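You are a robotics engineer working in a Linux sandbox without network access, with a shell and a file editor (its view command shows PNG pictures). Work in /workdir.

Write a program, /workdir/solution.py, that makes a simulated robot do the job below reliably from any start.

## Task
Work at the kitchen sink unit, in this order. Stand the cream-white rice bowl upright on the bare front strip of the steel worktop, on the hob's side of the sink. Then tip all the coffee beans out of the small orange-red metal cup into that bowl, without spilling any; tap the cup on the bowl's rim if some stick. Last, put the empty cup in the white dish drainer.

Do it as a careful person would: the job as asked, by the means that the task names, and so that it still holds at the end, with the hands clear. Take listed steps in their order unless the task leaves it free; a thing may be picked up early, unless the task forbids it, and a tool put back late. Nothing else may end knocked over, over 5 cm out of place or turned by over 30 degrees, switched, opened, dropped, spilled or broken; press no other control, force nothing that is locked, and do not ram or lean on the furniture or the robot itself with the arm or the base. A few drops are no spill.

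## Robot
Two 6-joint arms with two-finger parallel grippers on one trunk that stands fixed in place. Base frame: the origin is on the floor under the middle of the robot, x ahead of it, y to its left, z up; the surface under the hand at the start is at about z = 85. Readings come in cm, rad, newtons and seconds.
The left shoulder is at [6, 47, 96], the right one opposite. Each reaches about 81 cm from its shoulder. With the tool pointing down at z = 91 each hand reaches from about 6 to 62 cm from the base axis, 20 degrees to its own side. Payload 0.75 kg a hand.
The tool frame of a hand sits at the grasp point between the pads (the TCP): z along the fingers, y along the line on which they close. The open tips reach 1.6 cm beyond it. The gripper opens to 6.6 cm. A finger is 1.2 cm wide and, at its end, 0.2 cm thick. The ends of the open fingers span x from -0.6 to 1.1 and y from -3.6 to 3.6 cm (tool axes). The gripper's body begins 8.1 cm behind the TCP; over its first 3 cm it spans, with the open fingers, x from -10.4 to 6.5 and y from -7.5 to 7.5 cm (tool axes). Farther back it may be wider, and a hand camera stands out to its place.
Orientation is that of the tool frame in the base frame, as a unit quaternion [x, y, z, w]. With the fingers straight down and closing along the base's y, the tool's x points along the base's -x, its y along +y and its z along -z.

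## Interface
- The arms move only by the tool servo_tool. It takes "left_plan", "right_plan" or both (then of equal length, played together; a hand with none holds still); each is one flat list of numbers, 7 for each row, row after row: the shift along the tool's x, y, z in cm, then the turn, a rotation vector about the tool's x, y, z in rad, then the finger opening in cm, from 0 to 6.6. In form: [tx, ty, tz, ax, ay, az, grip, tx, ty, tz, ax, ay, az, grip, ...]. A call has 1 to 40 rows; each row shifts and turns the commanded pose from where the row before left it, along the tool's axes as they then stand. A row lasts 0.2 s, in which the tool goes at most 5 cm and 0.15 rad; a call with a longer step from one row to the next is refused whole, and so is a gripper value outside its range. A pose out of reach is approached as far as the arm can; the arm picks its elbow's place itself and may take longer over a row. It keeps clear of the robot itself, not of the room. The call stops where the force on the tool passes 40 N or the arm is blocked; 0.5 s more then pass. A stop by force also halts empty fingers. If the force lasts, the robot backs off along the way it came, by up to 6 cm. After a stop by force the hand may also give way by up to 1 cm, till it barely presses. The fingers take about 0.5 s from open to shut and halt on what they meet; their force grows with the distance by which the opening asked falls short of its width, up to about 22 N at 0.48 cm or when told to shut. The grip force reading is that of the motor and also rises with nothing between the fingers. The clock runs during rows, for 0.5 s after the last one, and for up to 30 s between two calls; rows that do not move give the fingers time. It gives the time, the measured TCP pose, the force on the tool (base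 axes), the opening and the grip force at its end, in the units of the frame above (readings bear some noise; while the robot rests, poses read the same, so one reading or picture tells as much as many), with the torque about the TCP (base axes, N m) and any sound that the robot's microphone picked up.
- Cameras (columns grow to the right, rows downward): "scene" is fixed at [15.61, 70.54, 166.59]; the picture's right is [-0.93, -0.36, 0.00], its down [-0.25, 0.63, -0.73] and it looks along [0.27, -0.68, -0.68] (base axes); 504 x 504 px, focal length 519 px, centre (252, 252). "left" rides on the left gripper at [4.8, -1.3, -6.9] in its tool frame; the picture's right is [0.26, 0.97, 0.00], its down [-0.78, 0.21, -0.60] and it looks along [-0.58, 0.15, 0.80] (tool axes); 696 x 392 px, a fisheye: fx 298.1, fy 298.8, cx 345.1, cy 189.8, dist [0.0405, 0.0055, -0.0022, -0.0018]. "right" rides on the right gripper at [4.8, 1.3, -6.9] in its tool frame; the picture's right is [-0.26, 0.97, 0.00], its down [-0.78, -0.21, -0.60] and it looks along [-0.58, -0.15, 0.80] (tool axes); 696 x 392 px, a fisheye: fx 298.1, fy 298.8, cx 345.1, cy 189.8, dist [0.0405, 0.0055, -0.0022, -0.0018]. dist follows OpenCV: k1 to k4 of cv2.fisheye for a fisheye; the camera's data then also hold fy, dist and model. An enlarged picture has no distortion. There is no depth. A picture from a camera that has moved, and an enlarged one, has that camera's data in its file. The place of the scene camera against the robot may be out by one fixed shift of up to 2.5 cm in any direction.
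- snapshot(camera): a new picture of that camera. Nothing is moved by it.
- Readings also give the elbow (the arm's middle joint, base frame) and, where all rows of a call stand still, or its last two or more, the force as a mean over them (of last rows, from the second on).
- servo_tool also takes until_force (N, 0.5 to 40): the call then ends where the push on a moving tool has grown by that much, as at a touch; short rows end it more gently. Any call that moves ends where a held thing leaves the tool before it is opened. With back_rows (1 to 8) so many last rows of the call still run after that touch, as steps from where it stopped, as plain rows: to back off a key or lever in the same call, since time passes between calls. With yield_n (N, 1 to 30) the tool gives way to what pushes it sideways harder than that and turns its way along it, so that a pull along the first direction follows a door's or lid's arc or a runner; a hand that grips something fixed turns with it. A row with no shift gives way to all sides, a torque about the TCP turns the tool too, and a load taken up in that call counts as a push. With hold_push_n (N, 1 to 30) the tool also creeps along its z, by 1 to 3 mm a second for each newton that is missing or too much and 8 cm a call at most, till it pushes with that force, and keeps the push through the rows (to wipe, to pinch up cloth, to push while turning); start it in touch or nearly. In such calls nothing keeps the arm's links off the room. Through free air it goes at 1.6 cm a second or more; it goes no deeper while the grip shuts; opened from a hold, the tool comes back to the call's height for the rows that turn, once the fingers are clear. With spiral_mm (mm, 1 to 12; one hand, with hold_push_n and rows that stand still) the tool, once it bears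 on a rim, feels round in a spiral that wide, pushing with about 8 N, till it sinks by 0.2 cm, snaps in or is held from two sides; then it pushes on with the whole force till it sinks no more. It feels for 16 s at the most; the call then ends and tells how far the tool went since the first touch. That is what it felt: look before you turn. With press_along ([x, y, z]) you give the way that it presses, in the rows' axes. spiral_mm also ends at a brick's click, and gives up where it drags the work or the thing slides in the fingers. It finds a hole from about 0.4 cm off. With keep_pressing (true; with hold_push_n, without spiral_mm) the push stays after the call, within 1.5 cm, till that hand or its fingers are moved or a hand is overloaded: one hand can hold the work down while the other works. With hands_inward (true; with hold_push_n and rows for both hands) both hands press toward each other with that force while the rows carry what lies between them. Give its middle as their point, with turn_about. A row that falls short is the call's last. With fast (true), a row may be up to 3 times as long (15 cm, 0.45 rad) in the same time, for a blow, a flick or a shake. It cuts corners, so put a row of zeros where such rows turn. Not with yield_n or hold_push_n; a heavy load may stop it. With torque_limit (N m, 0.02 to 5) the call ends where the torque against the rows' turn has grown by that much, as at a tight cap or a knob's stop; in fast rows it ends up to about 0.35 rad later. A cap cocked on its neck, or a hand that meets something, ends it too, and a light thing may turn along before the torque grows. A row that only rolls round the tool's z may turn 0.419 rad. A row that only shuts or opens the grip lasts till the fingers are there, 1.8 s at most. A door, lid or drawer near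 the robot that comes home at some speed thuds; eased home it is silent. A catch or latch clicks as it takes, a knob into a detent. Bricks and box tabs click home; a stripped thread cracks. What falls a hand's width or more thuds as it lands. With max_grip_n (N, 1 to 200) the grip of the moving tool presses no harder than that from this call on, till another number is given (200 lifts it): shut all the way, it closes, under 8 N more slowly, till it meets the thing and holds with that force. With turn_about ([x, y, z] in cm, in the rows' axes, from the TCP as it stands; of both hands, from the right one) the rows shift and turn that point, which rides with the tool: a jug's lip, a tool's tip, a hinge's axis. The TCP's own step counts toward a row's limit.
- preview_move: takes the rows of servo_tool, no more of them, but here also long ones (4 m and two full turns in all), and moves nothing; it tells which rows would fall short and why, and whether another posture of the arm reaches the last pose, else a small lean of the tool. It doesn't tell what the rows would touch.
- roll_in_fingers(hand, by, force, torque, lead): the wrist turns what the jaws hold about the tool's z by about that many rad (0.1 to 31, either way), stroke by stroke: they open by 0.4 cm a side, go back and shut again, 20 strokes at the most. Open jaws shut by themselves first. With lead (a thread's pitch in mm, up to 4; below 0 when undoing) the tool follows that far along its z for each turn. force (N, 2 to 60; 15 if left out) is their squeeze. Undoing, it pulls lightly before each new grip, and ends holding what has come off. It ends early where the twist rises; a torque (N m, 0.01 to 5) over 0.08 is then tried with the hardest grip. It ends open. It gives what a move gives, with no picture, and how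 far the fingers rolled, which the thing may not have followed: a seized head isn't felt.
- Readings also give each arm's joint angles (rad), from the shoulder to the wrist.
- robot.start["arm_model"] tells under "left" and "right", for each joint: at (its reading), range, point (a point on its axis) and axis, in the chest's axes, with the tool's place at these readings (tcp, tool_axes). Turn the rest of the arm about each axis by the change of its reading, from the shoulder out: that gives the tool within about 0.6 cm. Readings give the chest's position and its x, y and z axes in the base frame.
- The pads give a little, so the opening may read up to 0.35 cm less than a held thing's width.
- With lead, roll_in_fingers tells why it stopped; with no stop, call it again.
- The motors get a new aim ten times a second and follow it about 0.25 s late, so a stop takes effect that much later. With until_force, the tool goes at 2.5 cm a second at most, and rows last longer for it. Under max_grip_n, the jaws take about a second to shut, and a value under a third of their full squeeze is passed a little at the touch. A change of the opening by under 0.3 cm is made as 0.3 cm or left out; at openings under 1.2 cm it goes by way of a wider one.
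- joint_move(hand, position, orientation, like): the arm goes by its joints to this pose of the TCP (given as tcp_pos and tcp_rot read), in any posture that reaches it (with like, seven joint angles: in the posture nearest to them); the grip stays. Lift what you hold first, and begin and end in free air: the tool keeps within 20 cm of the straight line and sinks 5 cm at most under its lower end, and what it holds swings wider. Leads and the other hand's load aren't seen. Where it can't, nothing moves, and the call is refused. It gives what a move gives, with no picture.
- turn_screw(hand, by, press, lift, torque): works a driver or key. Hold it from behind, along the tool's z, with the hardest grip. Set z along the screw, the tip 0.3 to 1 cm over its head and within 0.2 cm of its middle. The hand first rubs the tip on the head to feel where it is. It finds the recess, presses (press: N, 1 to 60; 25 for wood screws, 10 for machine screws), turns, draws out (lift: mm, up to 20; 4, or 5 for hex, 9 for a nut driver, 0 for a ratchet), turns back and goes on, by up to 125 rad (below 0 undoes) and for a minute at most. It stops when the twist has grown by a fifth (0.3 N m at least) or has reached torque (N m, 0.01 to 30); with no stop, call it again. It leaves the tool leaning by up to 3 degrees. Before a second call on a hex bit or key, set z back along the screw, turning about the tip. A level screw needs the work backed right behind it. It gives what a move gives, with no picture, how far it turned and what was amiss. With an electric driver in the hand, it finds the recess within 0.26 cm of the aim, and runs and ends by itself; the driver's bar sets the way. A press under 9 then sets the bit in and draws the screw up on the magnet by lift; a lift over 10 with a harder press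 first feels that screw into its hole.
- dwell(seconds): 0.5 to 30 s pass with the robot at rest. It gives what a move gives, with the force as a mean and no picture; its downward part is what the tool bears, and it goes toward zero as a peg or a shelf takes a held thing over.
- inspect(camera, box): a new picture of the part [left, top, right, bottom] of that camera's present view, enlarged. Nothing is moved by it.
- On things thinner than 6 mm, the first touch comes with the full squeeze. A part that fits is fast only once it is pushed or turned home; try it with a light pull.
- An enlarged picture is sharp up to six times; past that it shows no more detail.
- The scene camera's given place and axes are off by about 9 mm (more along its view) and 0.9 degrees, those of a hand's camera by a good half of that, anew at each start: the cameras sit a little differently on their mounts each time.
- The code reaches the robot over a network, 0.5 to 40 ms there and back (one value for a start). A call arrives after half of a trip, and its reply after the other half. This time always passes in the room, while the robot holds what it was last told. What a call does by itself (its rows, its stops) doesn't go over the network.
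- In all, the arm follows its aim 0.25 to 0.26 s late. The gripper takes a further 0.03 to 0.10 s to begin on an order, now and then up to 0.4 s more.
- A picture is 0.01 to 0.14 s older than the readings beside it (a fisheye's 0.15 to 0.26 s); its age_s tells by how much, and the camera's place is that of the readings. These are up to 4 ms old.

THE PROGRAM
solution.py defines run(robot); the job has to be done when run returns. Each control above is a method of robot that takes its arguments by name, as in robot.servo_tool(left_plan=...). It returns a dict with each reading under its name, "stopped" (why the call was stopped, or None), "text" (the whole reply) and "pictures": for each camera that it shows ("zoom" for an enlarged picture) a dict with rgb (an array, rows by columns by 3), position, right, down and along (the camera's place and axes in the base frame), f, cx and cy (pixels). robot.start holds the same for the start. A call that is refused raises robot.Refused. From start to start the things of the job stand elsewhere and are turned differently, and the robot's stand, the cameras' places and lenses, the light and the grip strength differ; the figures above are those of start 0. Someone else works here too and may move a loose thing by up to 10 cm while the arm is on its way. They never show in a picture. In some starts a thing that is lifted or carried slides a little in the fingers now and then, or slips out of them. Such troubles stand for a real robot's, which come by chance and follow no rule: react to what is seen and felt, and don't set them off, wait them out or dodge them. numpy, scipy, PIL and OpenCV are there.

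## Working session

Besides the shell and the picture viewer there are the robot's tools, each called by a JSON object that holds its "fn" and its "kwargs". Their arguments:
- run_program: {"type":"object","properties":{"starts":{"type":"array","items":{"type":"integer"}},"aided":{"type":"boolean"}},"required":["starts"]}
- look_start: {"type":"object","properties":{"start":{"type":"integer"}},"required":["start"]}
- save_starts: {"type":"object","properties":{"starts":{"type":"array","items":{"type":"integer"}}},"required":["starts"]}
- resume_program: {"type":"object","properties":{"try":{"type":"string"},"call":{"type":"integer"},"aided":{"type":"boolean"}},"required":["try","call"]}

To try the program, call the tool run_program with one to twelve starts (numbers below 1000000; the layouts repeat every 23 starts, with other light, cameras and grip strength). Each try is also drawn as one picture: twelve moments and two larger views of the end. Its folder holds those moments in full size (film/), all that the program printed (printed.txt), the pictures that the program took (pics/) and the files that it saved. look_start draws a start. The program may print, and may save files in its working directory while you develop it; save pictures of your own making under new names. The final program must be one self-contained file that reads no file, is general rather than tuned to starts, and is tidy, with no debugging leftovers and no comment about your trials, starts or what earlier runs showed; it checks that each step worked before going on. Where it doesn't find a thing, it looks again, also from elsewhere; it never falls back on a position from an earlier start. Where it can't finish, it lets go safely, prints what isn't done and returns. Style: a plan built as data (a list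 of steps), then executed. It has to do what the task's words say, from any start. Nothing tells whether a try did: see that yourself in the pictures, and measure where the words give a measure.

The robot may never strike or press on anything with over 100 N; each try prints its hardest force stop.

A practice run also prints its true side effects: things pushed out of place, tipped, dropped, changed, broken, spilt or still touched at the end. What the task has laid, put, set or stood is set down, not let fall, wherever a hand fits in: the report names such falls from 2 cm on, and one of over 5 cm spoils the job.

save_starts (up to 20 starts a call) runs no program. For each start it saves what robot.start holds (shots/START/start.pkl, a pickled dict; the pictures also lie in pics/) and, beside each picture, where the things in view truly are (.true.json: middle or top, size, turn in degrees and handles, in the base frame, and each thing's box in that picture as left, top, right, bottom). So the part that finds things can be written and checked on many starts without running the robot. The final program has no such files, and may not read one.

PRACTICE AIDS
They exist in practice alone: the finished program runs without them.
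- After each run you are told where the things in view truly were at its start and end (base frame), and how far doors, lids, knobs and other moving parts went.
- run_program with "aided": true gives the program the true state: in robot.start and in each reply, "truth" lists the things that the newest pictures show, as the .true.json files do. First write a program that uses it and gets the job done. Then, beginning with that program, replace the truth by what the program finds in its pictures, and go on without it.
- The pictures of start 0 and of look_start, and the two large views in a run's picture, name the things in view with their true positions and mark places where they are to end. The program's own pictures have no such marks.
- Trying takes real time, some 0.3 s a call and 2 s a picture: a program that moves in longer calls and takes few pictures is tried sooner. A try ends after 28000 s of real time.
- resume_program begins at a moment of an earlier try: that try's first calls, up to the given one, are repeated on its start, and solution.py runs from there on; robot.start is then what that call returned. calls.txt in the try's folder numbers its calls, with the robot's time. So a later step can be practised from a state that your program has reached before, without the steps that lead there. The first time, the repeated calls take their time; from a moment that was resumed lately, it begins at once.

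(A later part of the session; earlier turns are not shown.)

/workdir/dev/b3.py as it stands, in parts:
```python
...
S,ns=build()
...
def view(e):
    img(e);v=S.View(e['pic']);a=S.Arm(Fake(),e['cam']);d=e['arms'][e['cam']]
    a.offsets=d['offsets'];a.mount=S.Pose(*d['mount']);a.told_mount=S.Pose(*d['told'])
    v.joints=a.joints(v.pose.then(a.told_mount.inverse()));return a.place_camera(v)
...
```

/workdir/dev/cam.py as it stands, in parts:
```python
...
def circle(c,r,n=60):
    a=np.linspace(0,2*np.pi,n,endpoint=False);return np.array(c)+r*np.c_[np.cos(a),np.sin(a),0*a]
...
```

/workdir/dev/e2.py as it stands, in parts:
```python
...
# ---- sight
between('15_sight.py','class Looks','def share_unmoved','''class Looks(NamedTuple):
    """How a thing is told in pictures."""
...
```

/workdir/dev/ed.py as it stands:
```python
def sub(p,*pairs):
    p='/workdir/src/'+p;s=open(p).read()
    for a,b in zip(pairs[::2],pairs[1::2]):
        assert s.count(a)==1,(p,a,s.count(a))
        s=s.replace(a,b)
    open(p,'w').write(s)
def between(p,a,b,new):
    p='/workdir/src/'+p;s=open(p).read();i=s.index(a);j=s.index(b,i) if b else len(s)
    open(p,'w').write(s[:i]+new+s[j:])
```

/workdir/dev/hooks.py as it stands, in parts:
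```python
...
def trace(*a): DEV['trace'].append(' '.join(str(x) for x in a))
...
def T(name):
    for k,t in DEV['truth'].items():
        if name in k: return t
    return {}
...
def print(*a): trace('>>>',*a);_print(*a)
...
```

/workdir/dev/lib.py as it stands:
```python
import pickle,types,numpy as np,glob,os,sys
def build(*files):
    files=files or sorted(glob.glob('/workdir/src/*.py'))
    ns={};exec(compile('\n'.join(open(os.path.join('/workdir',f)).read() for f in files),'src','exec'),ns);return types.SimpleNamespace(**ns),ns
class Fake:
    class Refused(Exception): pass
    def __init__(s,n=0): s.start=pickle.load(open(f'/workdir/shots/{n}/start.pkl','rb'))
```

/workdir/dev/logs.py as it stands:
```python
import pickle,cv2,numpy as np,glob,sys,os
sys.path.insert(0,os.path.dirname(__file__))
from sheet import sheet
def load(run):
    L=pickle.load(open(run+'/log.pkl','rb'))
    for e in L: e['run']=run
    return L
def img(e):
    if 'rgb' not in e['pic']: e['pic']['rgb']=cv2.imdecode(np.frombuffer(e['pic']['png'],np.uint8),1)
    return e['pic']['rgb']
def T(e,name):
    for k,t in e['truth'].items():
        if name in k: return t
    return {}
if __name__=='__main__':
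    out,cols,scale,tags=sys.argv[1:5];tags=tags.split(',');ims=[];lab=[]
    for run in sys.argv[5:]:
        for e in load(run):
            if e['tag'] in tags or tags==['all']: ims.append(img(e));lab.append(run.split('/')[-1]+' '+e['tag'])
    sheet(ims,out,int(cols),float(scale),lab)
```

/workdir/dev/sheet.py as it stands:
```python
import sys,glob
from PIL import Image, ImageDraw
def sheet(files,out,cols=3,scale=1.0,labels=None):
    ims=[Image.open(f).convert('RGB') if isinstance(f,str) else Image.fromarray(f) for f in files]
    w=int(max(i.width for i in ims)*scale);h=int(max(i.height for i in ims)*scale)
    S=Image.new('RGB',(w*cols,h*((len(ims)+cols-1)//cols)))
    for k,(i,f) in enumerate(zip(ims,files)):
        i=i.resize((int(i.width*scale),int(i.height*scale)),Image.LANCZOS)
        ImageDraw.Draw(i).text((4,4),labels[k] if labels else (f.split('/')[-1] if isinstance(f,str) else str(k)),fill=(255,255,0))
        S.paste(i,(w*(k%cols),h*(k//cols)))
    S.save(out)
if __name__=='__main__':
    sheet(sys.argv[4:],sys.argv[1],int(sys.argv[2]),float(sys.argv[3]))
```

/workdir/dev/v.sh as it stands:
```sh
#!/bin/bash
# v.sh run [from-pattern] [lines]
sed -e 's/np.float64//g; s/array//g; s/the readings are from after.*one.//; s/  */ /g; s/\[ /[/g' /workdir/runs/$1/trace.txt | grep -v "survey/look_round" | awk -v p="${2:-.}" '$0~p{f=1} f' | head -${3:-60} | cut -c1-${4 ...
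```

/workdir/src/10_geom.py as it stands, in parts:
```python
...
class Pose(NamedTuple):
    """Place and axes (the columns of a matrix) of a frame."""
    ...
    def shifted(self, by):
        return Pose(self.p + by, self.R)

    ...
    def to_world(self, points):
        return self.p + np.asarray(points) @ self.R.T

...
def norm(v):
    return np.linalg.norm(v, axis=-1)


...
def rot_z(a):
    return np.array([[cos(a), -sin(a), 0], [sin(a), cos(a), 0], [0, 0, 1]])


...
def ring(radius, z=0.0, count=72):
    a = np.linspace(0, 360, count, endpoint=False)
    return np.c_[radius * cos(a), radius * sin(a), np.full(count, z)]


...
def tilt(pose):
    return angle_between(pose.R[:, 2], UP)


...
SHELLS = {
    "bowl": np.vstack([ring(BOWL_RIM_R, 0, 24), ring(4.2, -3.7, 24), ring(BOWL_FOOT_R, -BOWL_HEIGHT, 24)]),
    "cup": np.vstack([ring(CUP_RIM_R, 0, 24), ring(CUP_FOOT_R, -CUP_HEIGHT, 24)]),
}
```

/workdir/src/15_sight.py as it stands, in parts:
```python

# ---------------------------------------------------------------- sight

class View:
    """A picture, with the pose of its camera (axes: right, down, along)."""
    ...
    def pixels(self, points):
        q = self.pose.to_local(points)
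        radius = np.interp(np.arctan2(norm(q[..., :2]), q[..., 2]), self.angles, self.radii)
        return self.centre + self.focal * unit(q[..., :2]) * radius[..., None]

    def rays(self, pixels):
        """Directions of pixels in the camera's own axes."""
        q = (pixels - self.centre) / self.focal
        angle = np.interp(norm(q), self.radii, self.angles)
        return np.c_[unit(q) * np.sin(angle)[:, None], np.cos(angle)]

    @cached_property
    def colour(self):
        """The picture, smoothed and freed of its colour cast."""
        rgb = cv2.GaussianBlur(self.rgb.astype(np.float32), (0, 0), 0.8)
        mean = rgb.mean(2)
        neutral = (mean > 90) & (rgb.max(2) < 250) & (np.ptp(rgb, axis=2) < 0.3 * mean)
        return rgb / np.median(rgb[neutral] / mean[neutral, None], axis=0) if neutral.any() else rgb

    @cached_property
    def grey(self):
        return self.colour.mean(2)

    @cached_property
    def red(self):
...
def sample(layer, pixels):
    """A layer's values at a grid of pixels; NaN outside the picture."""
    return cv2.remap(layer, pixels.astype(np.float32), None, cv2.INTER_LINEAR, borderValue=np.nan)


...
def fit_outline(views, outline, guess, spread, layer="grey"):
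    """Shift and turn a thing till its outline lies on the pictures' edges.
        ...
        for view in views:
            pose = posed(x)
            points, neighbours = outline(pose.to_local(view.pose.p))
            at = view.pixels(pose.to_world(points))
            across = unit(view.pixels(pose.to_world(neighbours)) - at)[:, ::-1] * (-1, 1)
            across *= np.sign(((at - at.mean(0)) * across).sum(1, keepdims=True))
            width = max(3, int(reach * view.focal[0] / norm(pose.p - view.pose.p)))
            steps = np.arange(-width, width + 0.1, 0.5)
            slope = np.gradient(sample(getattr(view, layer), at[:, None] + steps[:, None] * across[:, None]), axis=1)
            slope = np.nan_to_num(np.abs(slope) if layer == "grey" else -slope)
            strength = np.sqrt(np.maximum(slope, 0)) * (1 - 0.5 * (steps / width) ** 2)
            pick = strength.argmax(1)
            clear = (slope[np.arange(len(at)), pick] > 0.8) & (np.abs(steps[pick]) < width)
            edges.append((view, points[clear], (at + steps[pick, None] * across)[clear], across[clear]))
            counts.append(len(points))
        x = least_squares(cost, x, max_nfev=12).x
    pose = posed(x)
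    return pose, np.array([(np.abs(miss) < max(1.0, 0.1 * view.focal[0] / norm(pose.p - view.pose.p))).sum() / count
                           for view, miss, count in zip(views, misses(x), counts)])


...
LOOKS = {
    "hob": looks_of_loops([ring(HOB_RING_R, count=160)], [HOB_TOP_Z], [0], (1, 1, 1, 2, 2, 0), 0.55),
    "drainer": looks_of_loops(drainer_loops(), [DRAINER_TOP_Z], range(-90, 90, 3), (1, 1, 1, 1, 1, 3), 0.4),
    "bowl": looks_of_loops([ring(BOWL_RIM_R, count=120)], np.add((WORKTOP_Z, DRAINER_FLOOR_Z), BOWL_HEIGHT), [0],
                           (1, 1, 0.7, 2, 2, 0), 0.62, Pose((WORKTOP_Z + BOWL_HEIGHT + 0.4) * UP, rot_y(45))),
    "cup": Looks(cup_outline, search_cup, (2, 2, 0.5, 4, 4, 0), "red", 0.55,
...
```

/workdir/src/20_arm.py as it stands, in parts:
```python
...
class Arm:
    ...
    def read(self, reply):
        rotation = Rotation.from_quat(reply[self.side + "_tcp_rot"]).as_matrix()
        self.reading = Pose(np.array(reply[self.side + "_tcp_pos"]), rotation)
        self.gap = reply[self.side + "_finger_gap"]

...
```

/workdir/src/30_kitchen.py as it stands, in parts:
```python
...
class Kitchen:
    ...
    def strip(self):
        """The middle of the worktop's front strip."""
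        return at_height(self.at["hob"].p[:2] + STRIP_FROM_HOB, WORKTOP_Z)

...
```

```bash
cd /workdir; dev/v.sh 020_start14 "take_bowl/pick_up/set_grip" 900 190 | grep -v "  fit\|^ fit\|lower_to\|PIC" | awk '/stand_bowl/{exit} {print}' | sed 's/ C \[.*//; s/-goal \[[^]]*\]//' | head -90
```

```text
55 r 73.9 take_bowl/pick_up/set_grip p [46.43 -5.05 90.98]  F [-10. -11. 0.] gap 0.51 B [51.0, -2.2, 89.0] 1
56 r 75.7 take_bowl/pick_up/move p [46.19 -5.28 92.14]  F [-8. -9. -8.] gap 0.51 B [50.7, -2.5, 89.9] 2
57 r 78.4 take_bowl/move p [45.22 -5.95 100.69]  F [-2. -2. -2.] gap 0.0 ['stopped in row 10 (right hand): the held thing left the tool; the commanded pose is now the m
>>> Trouble, trying to take the bowl: the bowl is not between the fingers.
58 r 79.9 recover/move p [45.22 -5.96 100.67]  F [6. 6. 3.] gap 3.51 B [46.8, -5.6, 89.0] 1
59 r 83.9 take_bowl/locate/make_out/travel/move p [46.13 -5.81 102.83]  F [-19. -18. -9.] gap 6.59 B [46.8, -5.6, 89.0] 1
60 r 84.8 take_bowl/locate/make_out p [46.15 -5.8 102.85]  F [-17. -18. -8.] gap 6.59 B [46.8, -5.6, 89.0] 1
 NOTE bowl [42.08 9.82 90.17] tilt 2 true [46.8, -5.6, 89.0]
 UNMOVED 0.58
 PLAN cup_grasp right 0.1s [(([27.28, -5.61, 88.41]), '33/52')]
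 PLAN stowage right 1.1s (([57.25, -2.79, 89.4 ]), '0/55')
 PLAN cup_grasp left 0.1s [(([27.28, -5.61, 88.41]), '-36/50')]
 PLAN stowage left 1.0s (([55.98, -4.48, 89.4 ]), '-30/55')
 PLAN pour right 0.1s (-30, -1)
 PLAN bowl_move right 0.2s [(([42.08, 4.47, 89.32]), '90/23'), (([29.03, -37.47, 90.05]), '60/23')]
63 r 94.0 take_bowl/pick_up/travel/move p [42.32 1.35 97.27]  F [6. 7. 6.] gap 6.59 B [46.8, -5.6, 89.0] 1
64 r 94.7 take_bowl/pick_up/track p [42.18 1.35 96.43]  F [10. 10. 6.] gap 3.51 B [46.8, -5.6, 89.0] 1
65 r 95.6 take_bowl/pick_up p [42.15 1.36 96.36]  F [10. 9. 6.] gap 3.51 B [46.8, -5.6, 89.0] 1
>>> Trouble, trying to take the bowl: the bowl is no longer where it was.
67 r 97.5 recover/move p [41.94 1.21 99.69]  F [-3. -3. -1.] gap 3.51 B [46.8, -5.6, 89.0] 1
68 r 103.5 take_bowl/locate/make_out/travel/move p [39.81 5.2 98.05]  F [19. 30. 5.] gap 6.59 B [46.8, -5.6, 89.0] 1
69 r 104.5 take_bowl/locate/make_out p [39.8 5.2 98.05]  F [18. 28. 4.] gap 6.59 B [46.8, -5.6, 89.0] 1
 NOTE bowl [44.14 7.59 91.02] tilt 2 true [46.8, -5.6, 89.0]
 UNMOVED 0.47
 PLAN cup_grasp right 0.1s [(([27.28, -5.61, 88.41]), '33/52')]
 PLAN stowage right 1.1s (([57.25, -2.79, 89.4 ]), '0/55')
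 PLAN cup_grasp left 0.1s [(([27.28, -5.61, 88.41]), '-36/50')]
 PLAN stowage left 1.0s (([55.98, -4.48, 89.4 ]), '-30/55')
 PLAN bowl_move right 0.1s None
>>> Trouble, trying to take the bowl: the right arm has no way to move the bowl.
72 r 109.0 recover/move p [39.74 5.17 98.14]  F [15. 22. 2.] gap 6.59 B [46.8, -5.6, 89.0] 1
73 r 113.5 survey/park/travel/move p [24.29 -44.12 115.83]  F [11. 2. 9.] gap 6.59 B [46.8, -5.6, 89.0] 1
75 l 116.1 survey/find_all/look_round/travel/move p [29.69 22.22 111.49]  F [-9. 11. -8.] gap 6.59 B [46.8, -5.6, 89.0] 1
76 l 117.0 survey/find_all/look_round p [29.72 22.17 111.46]  F [-10. 11. -9.] gap 6.59 B [46.8, -5.6, 89.0] 1
78 l 119.2 survey/find_all/look_round/travel/move p [32.63 4.29 108.16]  F [-12. 21. -11.] gap 6.59 B [46.8, -5.6, 89.0] 1
79 l 120.1 survey/find_all/look_round p [32.64 4.27 108.18]  F [-11. 19. -10.] gap 6.59 B [46.8, -5.6, 89.0] 1
81 l 122.3 survey/find_all/look_round/travel/move p [30.94 12.64 104.54]  F [6. -17. 4.] gap 6.59 B [46.8, -5.6, 89.0] 1
82 l 123.2 survey/find_all/look_round p [30.94 12.65 104.54]  F [6. -16. 4.] gap 6.59 B [46.8, -5.6, 89.0] 1
84 l 127.0 survey/find_all/look_round/travel/move p [32.06 27.65 108.24]  F [7. -12. 6.] gap 6.59 B [46.8, -5.6, 89.0] 1
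85 l 127.9 survey/find_all/look_round p [32.02 27.73 108.26]  F [7. -12. 6.] gap 6.59 B [46.8, -5.6, 89.0] 1
87 l 130.1 survey/find_all/look_round/travel/move p [45.51 17.91 110.68]  F [-14. 11. -10.] gap 6.59 B [46.8, -5.6, 89.0] 1
88 l 131.0 survey/find_all/look_round p [45.52 17.91 110.69]  F [-13. 10. -8.] gap 6.59 B [46.8, -5.6, 89.0] 1
90 l 132.9 survey/find_all/look_round/travel/move p [45.93 24.47 105.66]  F [14. -8. 5.] gap 6.59 B [46.8, -5.6, 89.0] 1
91 l 133.9 survey/find_all/look_round p [45.93 24.5 105.64]  F [13. -8. 3.] gap 6.59 B [46.8, -5.6, 89.0] 1
93 l 138.4 survey/find_all/look_round/travel/move p [34.96 25.92 106.96]  F [-4. 1. -8.] gap 6.59 B [46.8, -5.6, 89.0] 1
94 l 139.3 survey/find_all/look_round p [34.97 25.92 106.99]  F [-3. 0. -7.] gap 6.59 B [46.8, -5.6, 89.0] 1
96 l 143.1 survey/find_all/look_round/travel/move p [25.1 21.97 108.32]  F [12. -6. 6.] gap 6.59 B [46.8, -5.6, 89.0] 1
97 l 144.0 survey/find_all/look_round p [25.09 21.98 108.3 ]  F [11. -6. 6.] gap 6.59 B [46.8, -5.6, 89.0] 1
99 l 146.6 survey/find_all/look_round/travel/move p [30.74 13.39 105.61]  F [-5. 8. -0.] gap 6.59 B [46.8, -5.6, 89.0] 1
100 l 147.6 survey/find_all/look_round p [30.75 13.37 105.63]  F [-4. 8. -0.] gap 6.59 B [46.8, -5.6, 89.0] 1
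102 l 153.4 survey/find_all/look_round/travel/move p [47.72 5.86 104.38]  F [-22. 22. -13.] gap 6.59 B [46.8, -5.6, 89.0] 1
103 l 154.3 survey/find_all/look_round p [47.74 5.85 104.37]  F [-21. 21. -12.] gap 6.59 B [46.8, -5.6, 89.0] 1
105 l 156.1 survey/find_all/look_round/travel/move p [33.05 7.61 101.84]  F [8. -9. -1.] gap 6.59 B [46.8, -5.6, 89.0] 1
106 l 157.0 survey/find_all/look_round p [33.02 7.63 101.87]  F [6. -9. -2.] gap 6.59 B [46.8, -5.6, 89.0] 1
 CAL [0. 0.85 0.66 -3.19 -0.47 0.52] [0.18 -0.17 -0.29] 3.1s
 NOTE hob [55.78 -36.68 85.95] tilt 1 true [32.0, -33.0, 85.0]
 NOTE drainer [53.95 -1.89 94.27] tilt 1 true [54.7, -2.3, 90.1]
 NOTE bowl [46.07 -6.5 91.27] tilt 1 true [46.8, -5.6, 89.0]
 NOTE cup [27.41 -6.32 89.84] tilt 7 true [27.8, -5.9, 87.7]
108 l 165.1 take_bowl/locate/make_out/travel/move p [42.25 -1.64 101.12]  F [-0. -2. 6.] gap 6.59 B [46.8, -5.6, 89.0] 1
109 l 166.1 take_bowl/locate/make_out p [42.26 -1.62 101.09]  F [1. -1. 6.] gap 6.59 B [46.8, -5.6, 89.0] 1
 NOTE bowl [46.18 -6.61 91.18] tilt 1 true [46.8, -5.6, 89.0]
 PLAN cup_grasp left 0.1s [(([27.2 , -6.39, 88.05]), '-39/51')]
 PLAN stowage left 1.1s (([55.99, -6.17, 89.4 ]), '-30/55')
 PLAN cup_grasp right 0.1s [(([27.2 , -6.39, 88.05]), '31/48')]
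 PLAN stowage right 1.2s (([57.11, -3.01, 89.4 ]), '0/55')
 PLAN pour left 0.0s None
 PLAN pour right 0.1s (-30, -1)
 PLAN pour left 0.0s None
 PLAN pour right 0.1s (-40, -1)
 PLAN pour left 0.0s None
 PLAN pour right 0.1s (-30, -1)
 PLAN pour left 0.0s None
 PLAN pour right 0.1s (-50, -1)
 PLAN pour left 0.0s None
 PLAN pour right 0.1s (-20, -1)
 PLAN pour left 0.0s None
 PLAN pour right 0.1s (-40, -1)
 PLAN pour left 0.0s None
 PLAN pour right 0.1s (-60, -1)
 PLAN pour left 0.0s None
 PLAN pour right 0.1s (-10, -1)
 PLAN pour left 0.0s None
 PLAN pour right 0.1s (-50, -1)
 PLAN pour left 0.0s None
 PLAN pour right 0.1s (-30, -1)
 PLAN pour left 0.0s None
 PLAN pour right 0.1s (-70, -1)
 PLAN pour left 0.0s None
 PLAN pour right 0.1s (0, -1)
```

View /workdir/runs/020_start14/film.png

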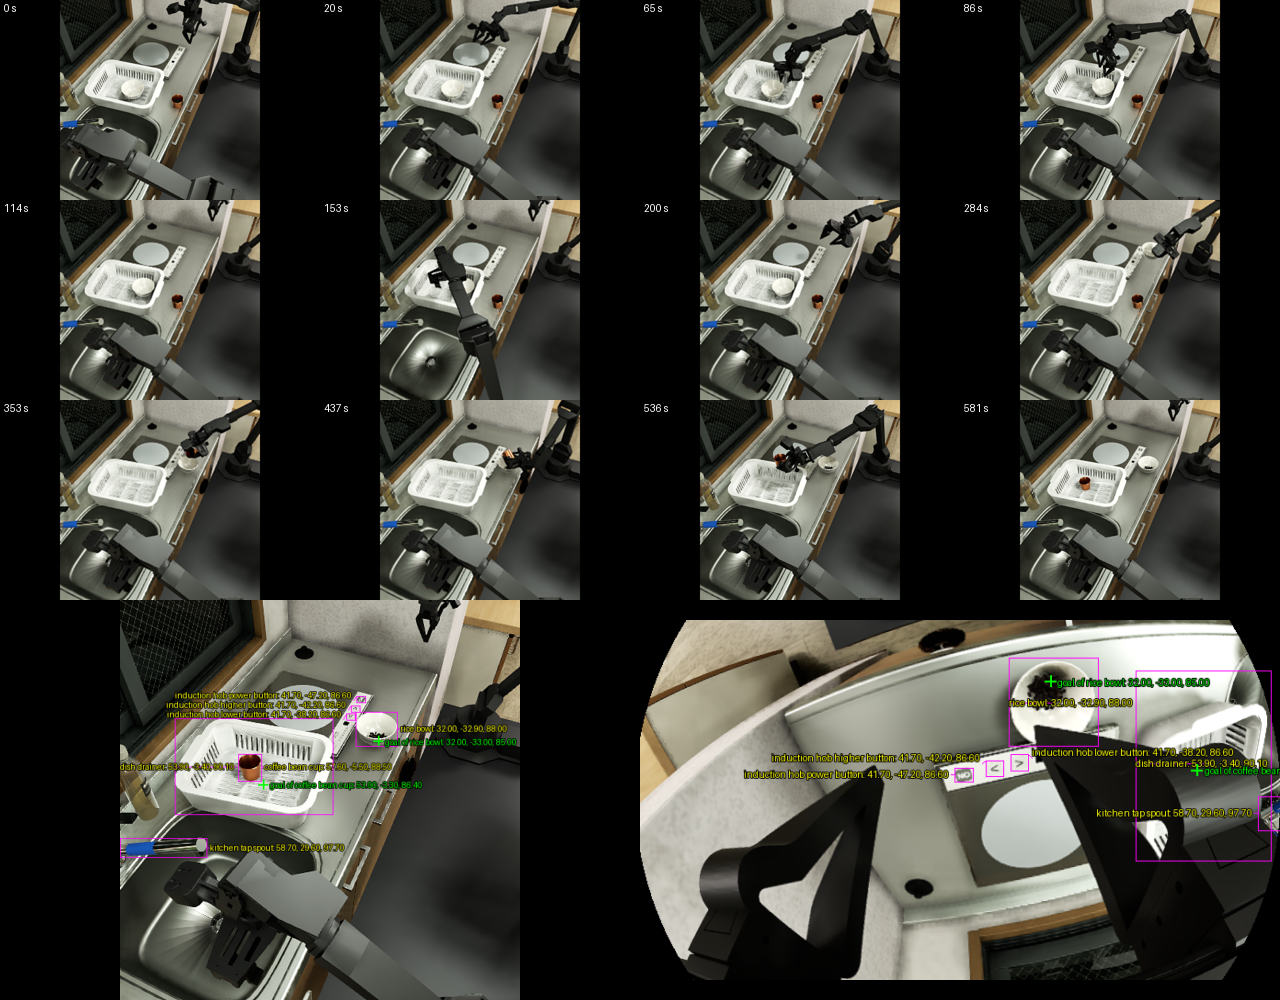

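```bash
cd /workdir; dev/v.sh 020_start14 "take_bowl/pick_up/set_grip" 900 190 | grep -A3 "PIC.*take_bowl" | grep "PIC\|fit" | head -12; cat > dev/b9.py <<'EOF'
from b3 import *
from sheet import sheet
L=load(sys.argv[1]);ims=[];lab=[]
for k in map(int,sys.argv[2:]):
    e=L[k];v=view(e);im=v.rgb.copy()
    for name,col in (('bowl',(255,0,0)),('cup',(0,255,0))):
        for at,c in ((L[k+1]['at'][name],col),(e['at'][name],(0,120,255))):
            for p in v.pixels(S.Pose(*at).to_world(S.SHELLS[name] if name=='cup' else S.ring(S.BOWL_RIM_R,count=40))): cv2.circle(im,tuple(int(x) for x in p),1,c,-1)
    ims.append(im);lab.append('%d %s'%(k,e['tag']))
sheet(ims,'/tmp/s.png',2 if len(ims)<5 else 3,1.0 if len(ims)<5 else 0.75,lab)
EOF
cd dev; python3 b9.py ../runs/020_start14 15 17 18 19; cd ..; python3 - <<'EOF'
import re,glob,numpy as np,collections
R=collections.defaultdict(list)
for f in glob.glob('runs/01[4-9]*/trace.txt')+glob.glob('runs/02*/trace.txt'):
    lines=open(f).read().split('\n');sup=[];tag=None
    for l in lines:
        if ' PIC ' in l: tag=l.split()[-1];sup=[]
        elif l.strip().startswith('fit') and '[' in l.split('support')[1]: sup.append(np.mean([float(x) for x in l.split('support')[1].strip(' []').split()]))
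        elif 'NOTE' in l and tag and 'make_out' in tag and sup: R[tag.split('/')[0]+' '+l.split()[1]].append(round(max(sup),2))
for k,v in R.items(): print(k,len(v),[float(x) for x in sorted(v)[:14]])
EOF
```

```text
61 PIC 15 take_bowl/locate/make_out
 fit [42.08 9.82 90.17] tilt 2 shift [0.08 0.82 -0.73] support [0.75]
 fit [49.03 -3.17 91.96] tilt 3 shift [-0.32 -0.68 -0.26] support [0.55]
 fit [42.79 8.82 90.59] tilt 48 shift [0.79 -0.18 -0.71] support [0.58]
62 PIC 16 take_bowl/drainer_stayed/scene
66 PIC 17 take_bowl/pick_up
 fit [42.02 9.83 90.65] tilt 3 shift [-0.06 0.01 0.48] support [0.51]
70 PIC 18 take_bowl/locate/make_out
 fit [44.14 7.59 91.02] tilt 2 shift [-0.11 -0.16 0.12] support [0.62]
 fit [41.94 9.67 90.5 ] tilt 3 shift [-0.14 -0.14 0.33] support [0.57]
 fit [44.44 8.01 90.88] tilt 49 shift [0.19 0.26 -0.42] support [0.53]
71 PIC 19 take_bowl/drainer_stayed/scene
take_bowl bowl 52 [0.62, 0.66, 0.67, 0.75, 0.75, 0.79, 0.81, 0.85, 0.87, 0.88, 0.9, 0.93, 0.93, 0.93]
stand_bowl bowl 35 [0.75, 0.78, 0.8, 0.81, 0.83, 0.83, 0.87, 0.87, 0.87, 0.88, 0.89, 0.9, 0.91, 0.91]
take_cup cup 60 [0.37, 0.42, 0.44, 0.46, 0.48, 0.48, 0.69, 0.79, 0.82, 0.9, 0.92, 0.93, 0.95, 0.95]
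pour bowl 36 [0.67, 0.7, 0.76, 0.76, 0.77, 0.78, 0.78, 0.79, 0.79, 0.79, 0.8, 0.81, 0.82, 0.82]
stow_cup cup 31 [0.69, 0.99, 1.0, 1.0, 1.0, 1.0, 1.0, 1.0, 1.0, 1.0, 1.0, 1.0, 1.0, 1.0]
check_bowl bowl 32 [0.7, 0.71, 0.82, 0.86, 0.86, 0.87, 0.89, 0.89, 0.9, 0.9, 0.91, 0.92, 0.92, 0.92]
empty_cup bowl 8 [0.68, 0.8, 0.8, 0.81, 0.81, 0.87, 0.88, 0.92]
take_bowl cup 4 [0.93, 0.96, 1.0, 1.0]Traceback (most recent call last):
  File "/workdir/dev/b9.py", line 5, in <module>
    e=L[k];v=view(e);im=v.rgb.copy()
             ~~~~^^^
  File "/workdir/dev/b3.py", line 7, in view
    img(e);v=S.View(e['pic']);a=S.Arm(Fake(),e['cam']);d=e['arms'][e['cam']]
                                ~~~~~^^^^^^^^^^^^^^^^^
  File "src", line 515, in __init__
KeyError: 'scene'
```

View /tmp/s.png

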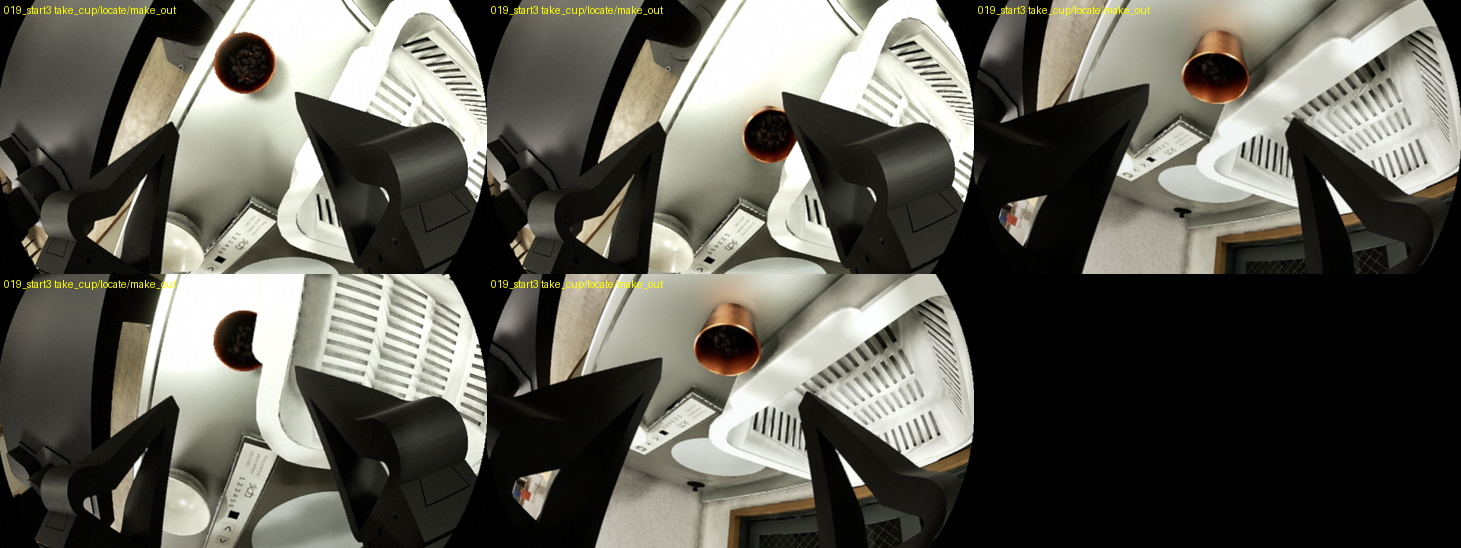

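```bash
cd /workdir/dev; python3 b9.py ../runs/020_start14 12 15 17 18
```

```text
(no output)
```

View /tmp/s.png

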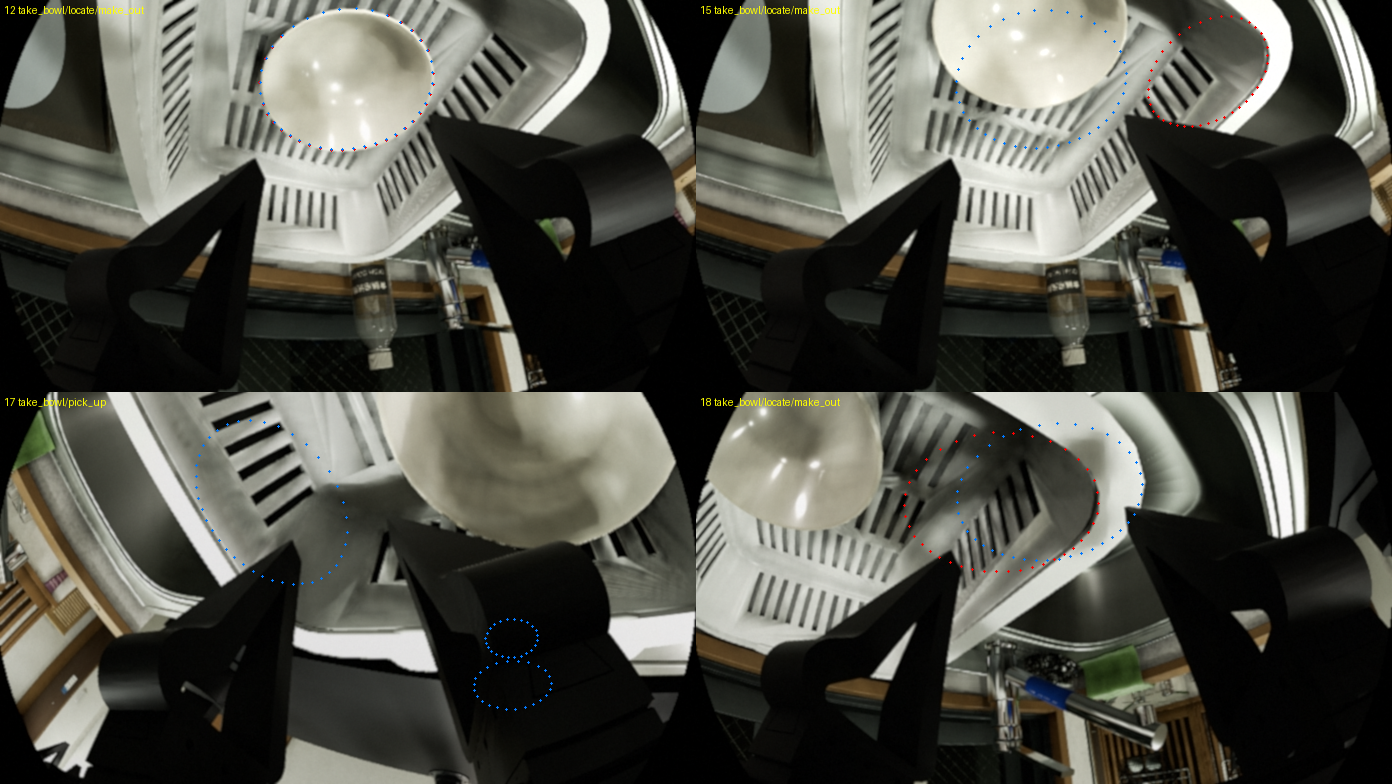

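```bash
cd /workdir; cp -r src src_v3; cd dev; python3 - <<'EOF'
from ed import *
sub('15_sight.py','''            slope = np.gradient(sample(getattr(view, layer), at[:, None] + steps[:, None] * across[:, None]), axis=1)
            slope = np.nan_to_num(np.abs(slope) if layer == "grey" else -slope)
''','''            rise = sample(view.gradients[layer], at[:, None] + steps[:, None] * across[:, None])
            outward, along = ((rise * way[:, None]).sum(2) for way in (across, across[:, ::-1] * (-1, 1)))
            slope = np.nan_to_num((np.abs(outward) if layer == "grey" else -outward) - KA * np.abs(along))
''','pick] > 0.8)','pick] > KB)','''    @cached_property
    def copper(self):''','''    @cached_property
    def gradients(self):
        return {"grey": np.dstack(np.gradient(self.grey)[::-1]), "red": np.dstack(np.gradient(self.red)[::-1])}

    @cached_property
    def copper(self):''','''# ---------------------------------------------------------------- sight
''','''# ---------------------------------------------------------------- sight
KA,KB=2,1.2
''')
EOF
cat > b10.py <<'EOF'
from b3 import *
from multiprocessing import Pool
def work(r):
    L=load(r);out=[];rng=np.random.default_rng(0)
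    for k,e in enumerate(L[:-1]):
        tag=e['tag']
        if not tag.endswith(('make_out','pick_up')): continue
        name='cup' if tag.startswith(('take_cup','stow_cup')) else 'bowl'
        t=T(e,'bean cup' if name=='cup' else 'rice bowl');p=S.Pose(*L[k+1]['at'][name])
        if S.norm((p.p-t['centre'])[:2])>2.2 or t.get('tilt',0)>10 or S.tilt(p)>10: continue
        v=view(e);lk=S.LOOKS[name];G=[p.shifted(S.rot_z(rng.uniform(0,360))[:,0]*rng.uniform(2.5,14)) for _ in range(8)]
        for ka,kb in PAR:
            ns['KA'],ns['KB']=ka,kb
            f,s=S.fit_outline([v],lk.outline,p.shifted(np.array([0.3,-0.3,0.2])),lk.spread,lk.layer)
            fs=[x[1][0] for x in (S.fit_outline([v],lk.outline,g,lk.spread,lk.layer) for g in G) if S.norm(x[0].p-p.p)>2]
            out.append((name+' '+tag.split('/')[-1],(ka,kb),s[0],S.norm(f.p-p.p),fs))
    return out
PAR=[(0,1.5),(1,1.2),(2,1.2),(3,1.0),(4,1.0)]
if __name__=='__main__':
    R=sum(Pool(6).map(work,sorted(glob.glob('/workdir/runs/01[5-9]*')+glob.glob('/workdir/runs/02*'))),[])
    for kind in sorted({r[0] for r in R}):
        for par in PAR:
            Q=[r for r in R if r[0]==kind and r[1]==par]
            print(kind,par,len(Q),'true',np.percentile([q[2] for q in Q],[0,2,10,50]),'false',np.percentile(sum([q[4] for q in Q],[]),[50,90,99,100]),'shift',np.percentile([q[3] for q in Q],[50,95]))
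EOF
time OMP_NUM_THREADS=1 python3 b10.py
```

```text
src:367: RuntimeWarning: Mean of empty slice.
numpy/_core/_methods.py:136: RuntimeWarning: invalid value encountered in divide
  ret = um.true_divide(
multiprocessing.pool.RemoteTraceback: 
"""
Traceback (most recent call last):
  File "/workdir/dev/b10.py", line 4, in work
    L=load(r);out=[];rng=np.random.default_rng(0)
  File "/workdir/dev/logs.py", line 5, in load
    L=pickle.load(open(run+'/log.pkl','rb'))
                  ~~~~^^^^^^^^^^^^^^^^^^^^^
FileNotFoundError: [Errno 2] No such file or directory: '/workdir/runs/016_start13/log.pkl'
"""

The above exception was the direct cause of the following exception:

Traceback (most recent call last):
  File "/workdir/dev/b10.py", line 20, in <module>
    R=sum(Pool(6).map(work,sorted(glob.glob('/workdir/runs/01[5-9]*')+glob.glob('/workdir/runs/02*'))),[])
          ~~~~~~~~~~~^^^^^^^^^^^^^^^^^^^^^^^^^^^^^^^^^^^^^^^^^^^^^^^^^^^^^^^^^^^^^^^^^^^^^^^^^^^^^^^^^
FileNotFoundError: [Errno 2] No such file or directory: '/workdir/runs/016_start13/log.pkl'

real	5m1.393s
user	9m45.618s
sys	0m1.128s
```

```bash
cd /workdir/dev; nproc; sed -i "s#sorted(glob.glob('/workdir/runs/01\[5-9\]\*')+glob.glob('/workdir/runs/02\*'))#sorted(glob.glob('/workdir/runs/01[78]*')+glob.glob('/workdir/runs/02*'))#; s/^PAR=.*/PAR=[(0,1.5),(2,1.2),(4,1.0)]/; s/range(8)/range(6)/" b10.py; time OMP_NUM_THREADS=1 python3 b10.py 2>&1 | tail -20
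```

```text
2
                          ~~~~~~~~~~~~~^^^^^^^^^^^^^^^^^^^^^^^^^^^^^^^^^^^^^
  File "src", line 370, in fit_outline
  File "src", line 274, in sample
cv2.error: OpenCV(4.12.0) /io/opencv/modules/imgproc/src/imgwarp.cpp:1703: error: (-215:Assertion failed) !_map1.empty() in function 'remap'

"""

The above exception was the direct cause of the following exception:

Traceback (most recent call last):
  File "/workdir/dev/b10.py", line 20, in <module>
    R=sum(Pool(6).map(work,sorted(glob.glob('/workdir/runs/01[78]*')+glob.glob('/workdir/runs/02*'))),[])
          ~~~~~~~~~~~^^^^^^^^^^^^^^^^^^^^^^^^^^^^^^^^^^^^^^^^^^^^^^^^^^^^^^^^^^^^^^^^^^^^^^^^^^^^^^^^
cv2.error: OpenCV(4.12.0) /io/opencv/modules/imgproc/src/imgwarp.cpp:1703: error: (-215:Assertion failed) !_map1.empty() in function 'remap'

real	1m37.730s
user	3m10.661s
sys	0m0.792s
```

```bash
cd /workdir/dev; sed -i "s/for _ in range(6)\]/for _ in range(6)];G=[g for g in G if S.norm(g.p-v.pose.p)>8]/; s/Pool(6)/Pool(2)/" b10.py; time OMP_NUM_THREADS=1 python3 b10.py 2>&1 | tail -20
```

```text
bowl make_out (0, 1.5) 123 true [0.07 0.49 0.73 0.91] false [0.28 0.51 0.64 0.68] shift [0.03 0.77]
bowl make_out (2, 1.2) 123 true [0.   0.46 0.7  0.89] false [0.14 0.3  0.45 0.57] shift [0.05 0.6 ]
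bowl make_out (4, 1.0) 123 true [0.   0.43 0.69 0.83] false [0.11 0.24 0.33 0.57] shift [0.1  0.51]
bowl pick_up (0, 1.5) 54 true [0.61 0.65 0.7  0.78] false [0.35 0.51 0.66 0.74] shift [0.23 0.36]
bowl pick_up (2, 1.2) 54 true [0.57 0.61 0.63 0.73] false [0.18 0.31 0.41 0.42] shift [0.28 0.49]
bowl pick_up (4, 1.0) 54 true [0.39 0.57 0.6  0.7 ] false [0.14 0.23 0.32 0.34] shift [0.3  0.52]
cup make_out (0, 1.5) 53 true [0.98 0.99 1.   1.  ] false [0.07 0.23 0.42 0.53] shift [0.02 0.08]
cup make_out (2, 1.2) 53 true [0.91 0.93 0.97 1.  ] false [0.03 0.13 0.24 0.32] shift [0.07 0.11]
cup make_out (4, 1.0) 53 true [0.86 0.87 0.92 0.96] false [0.03 0.08 0.18 0.22] shift [0.11 0.18]
cup pick_up (0, 1.5) 60 true [0.66 0.72 0.83 0.91] false [0.13 0.33 0.59 0.61] shift [0.41 0.56]
cup pick_up (2, 1.2) 60 true [0.53 0.67 0.78 0.87] false [0.09 0.28 0.53 0.55] shift [0.4  0.56]
cup pick_up (4, 1.0) 60 true [0.54 0.64 0.71 0.81] false [0.06 0.23 0.49 0.54] shift [0.38 0.51]
real	1m36.803s
user	3m10.451s
sys	0m0.551s
```

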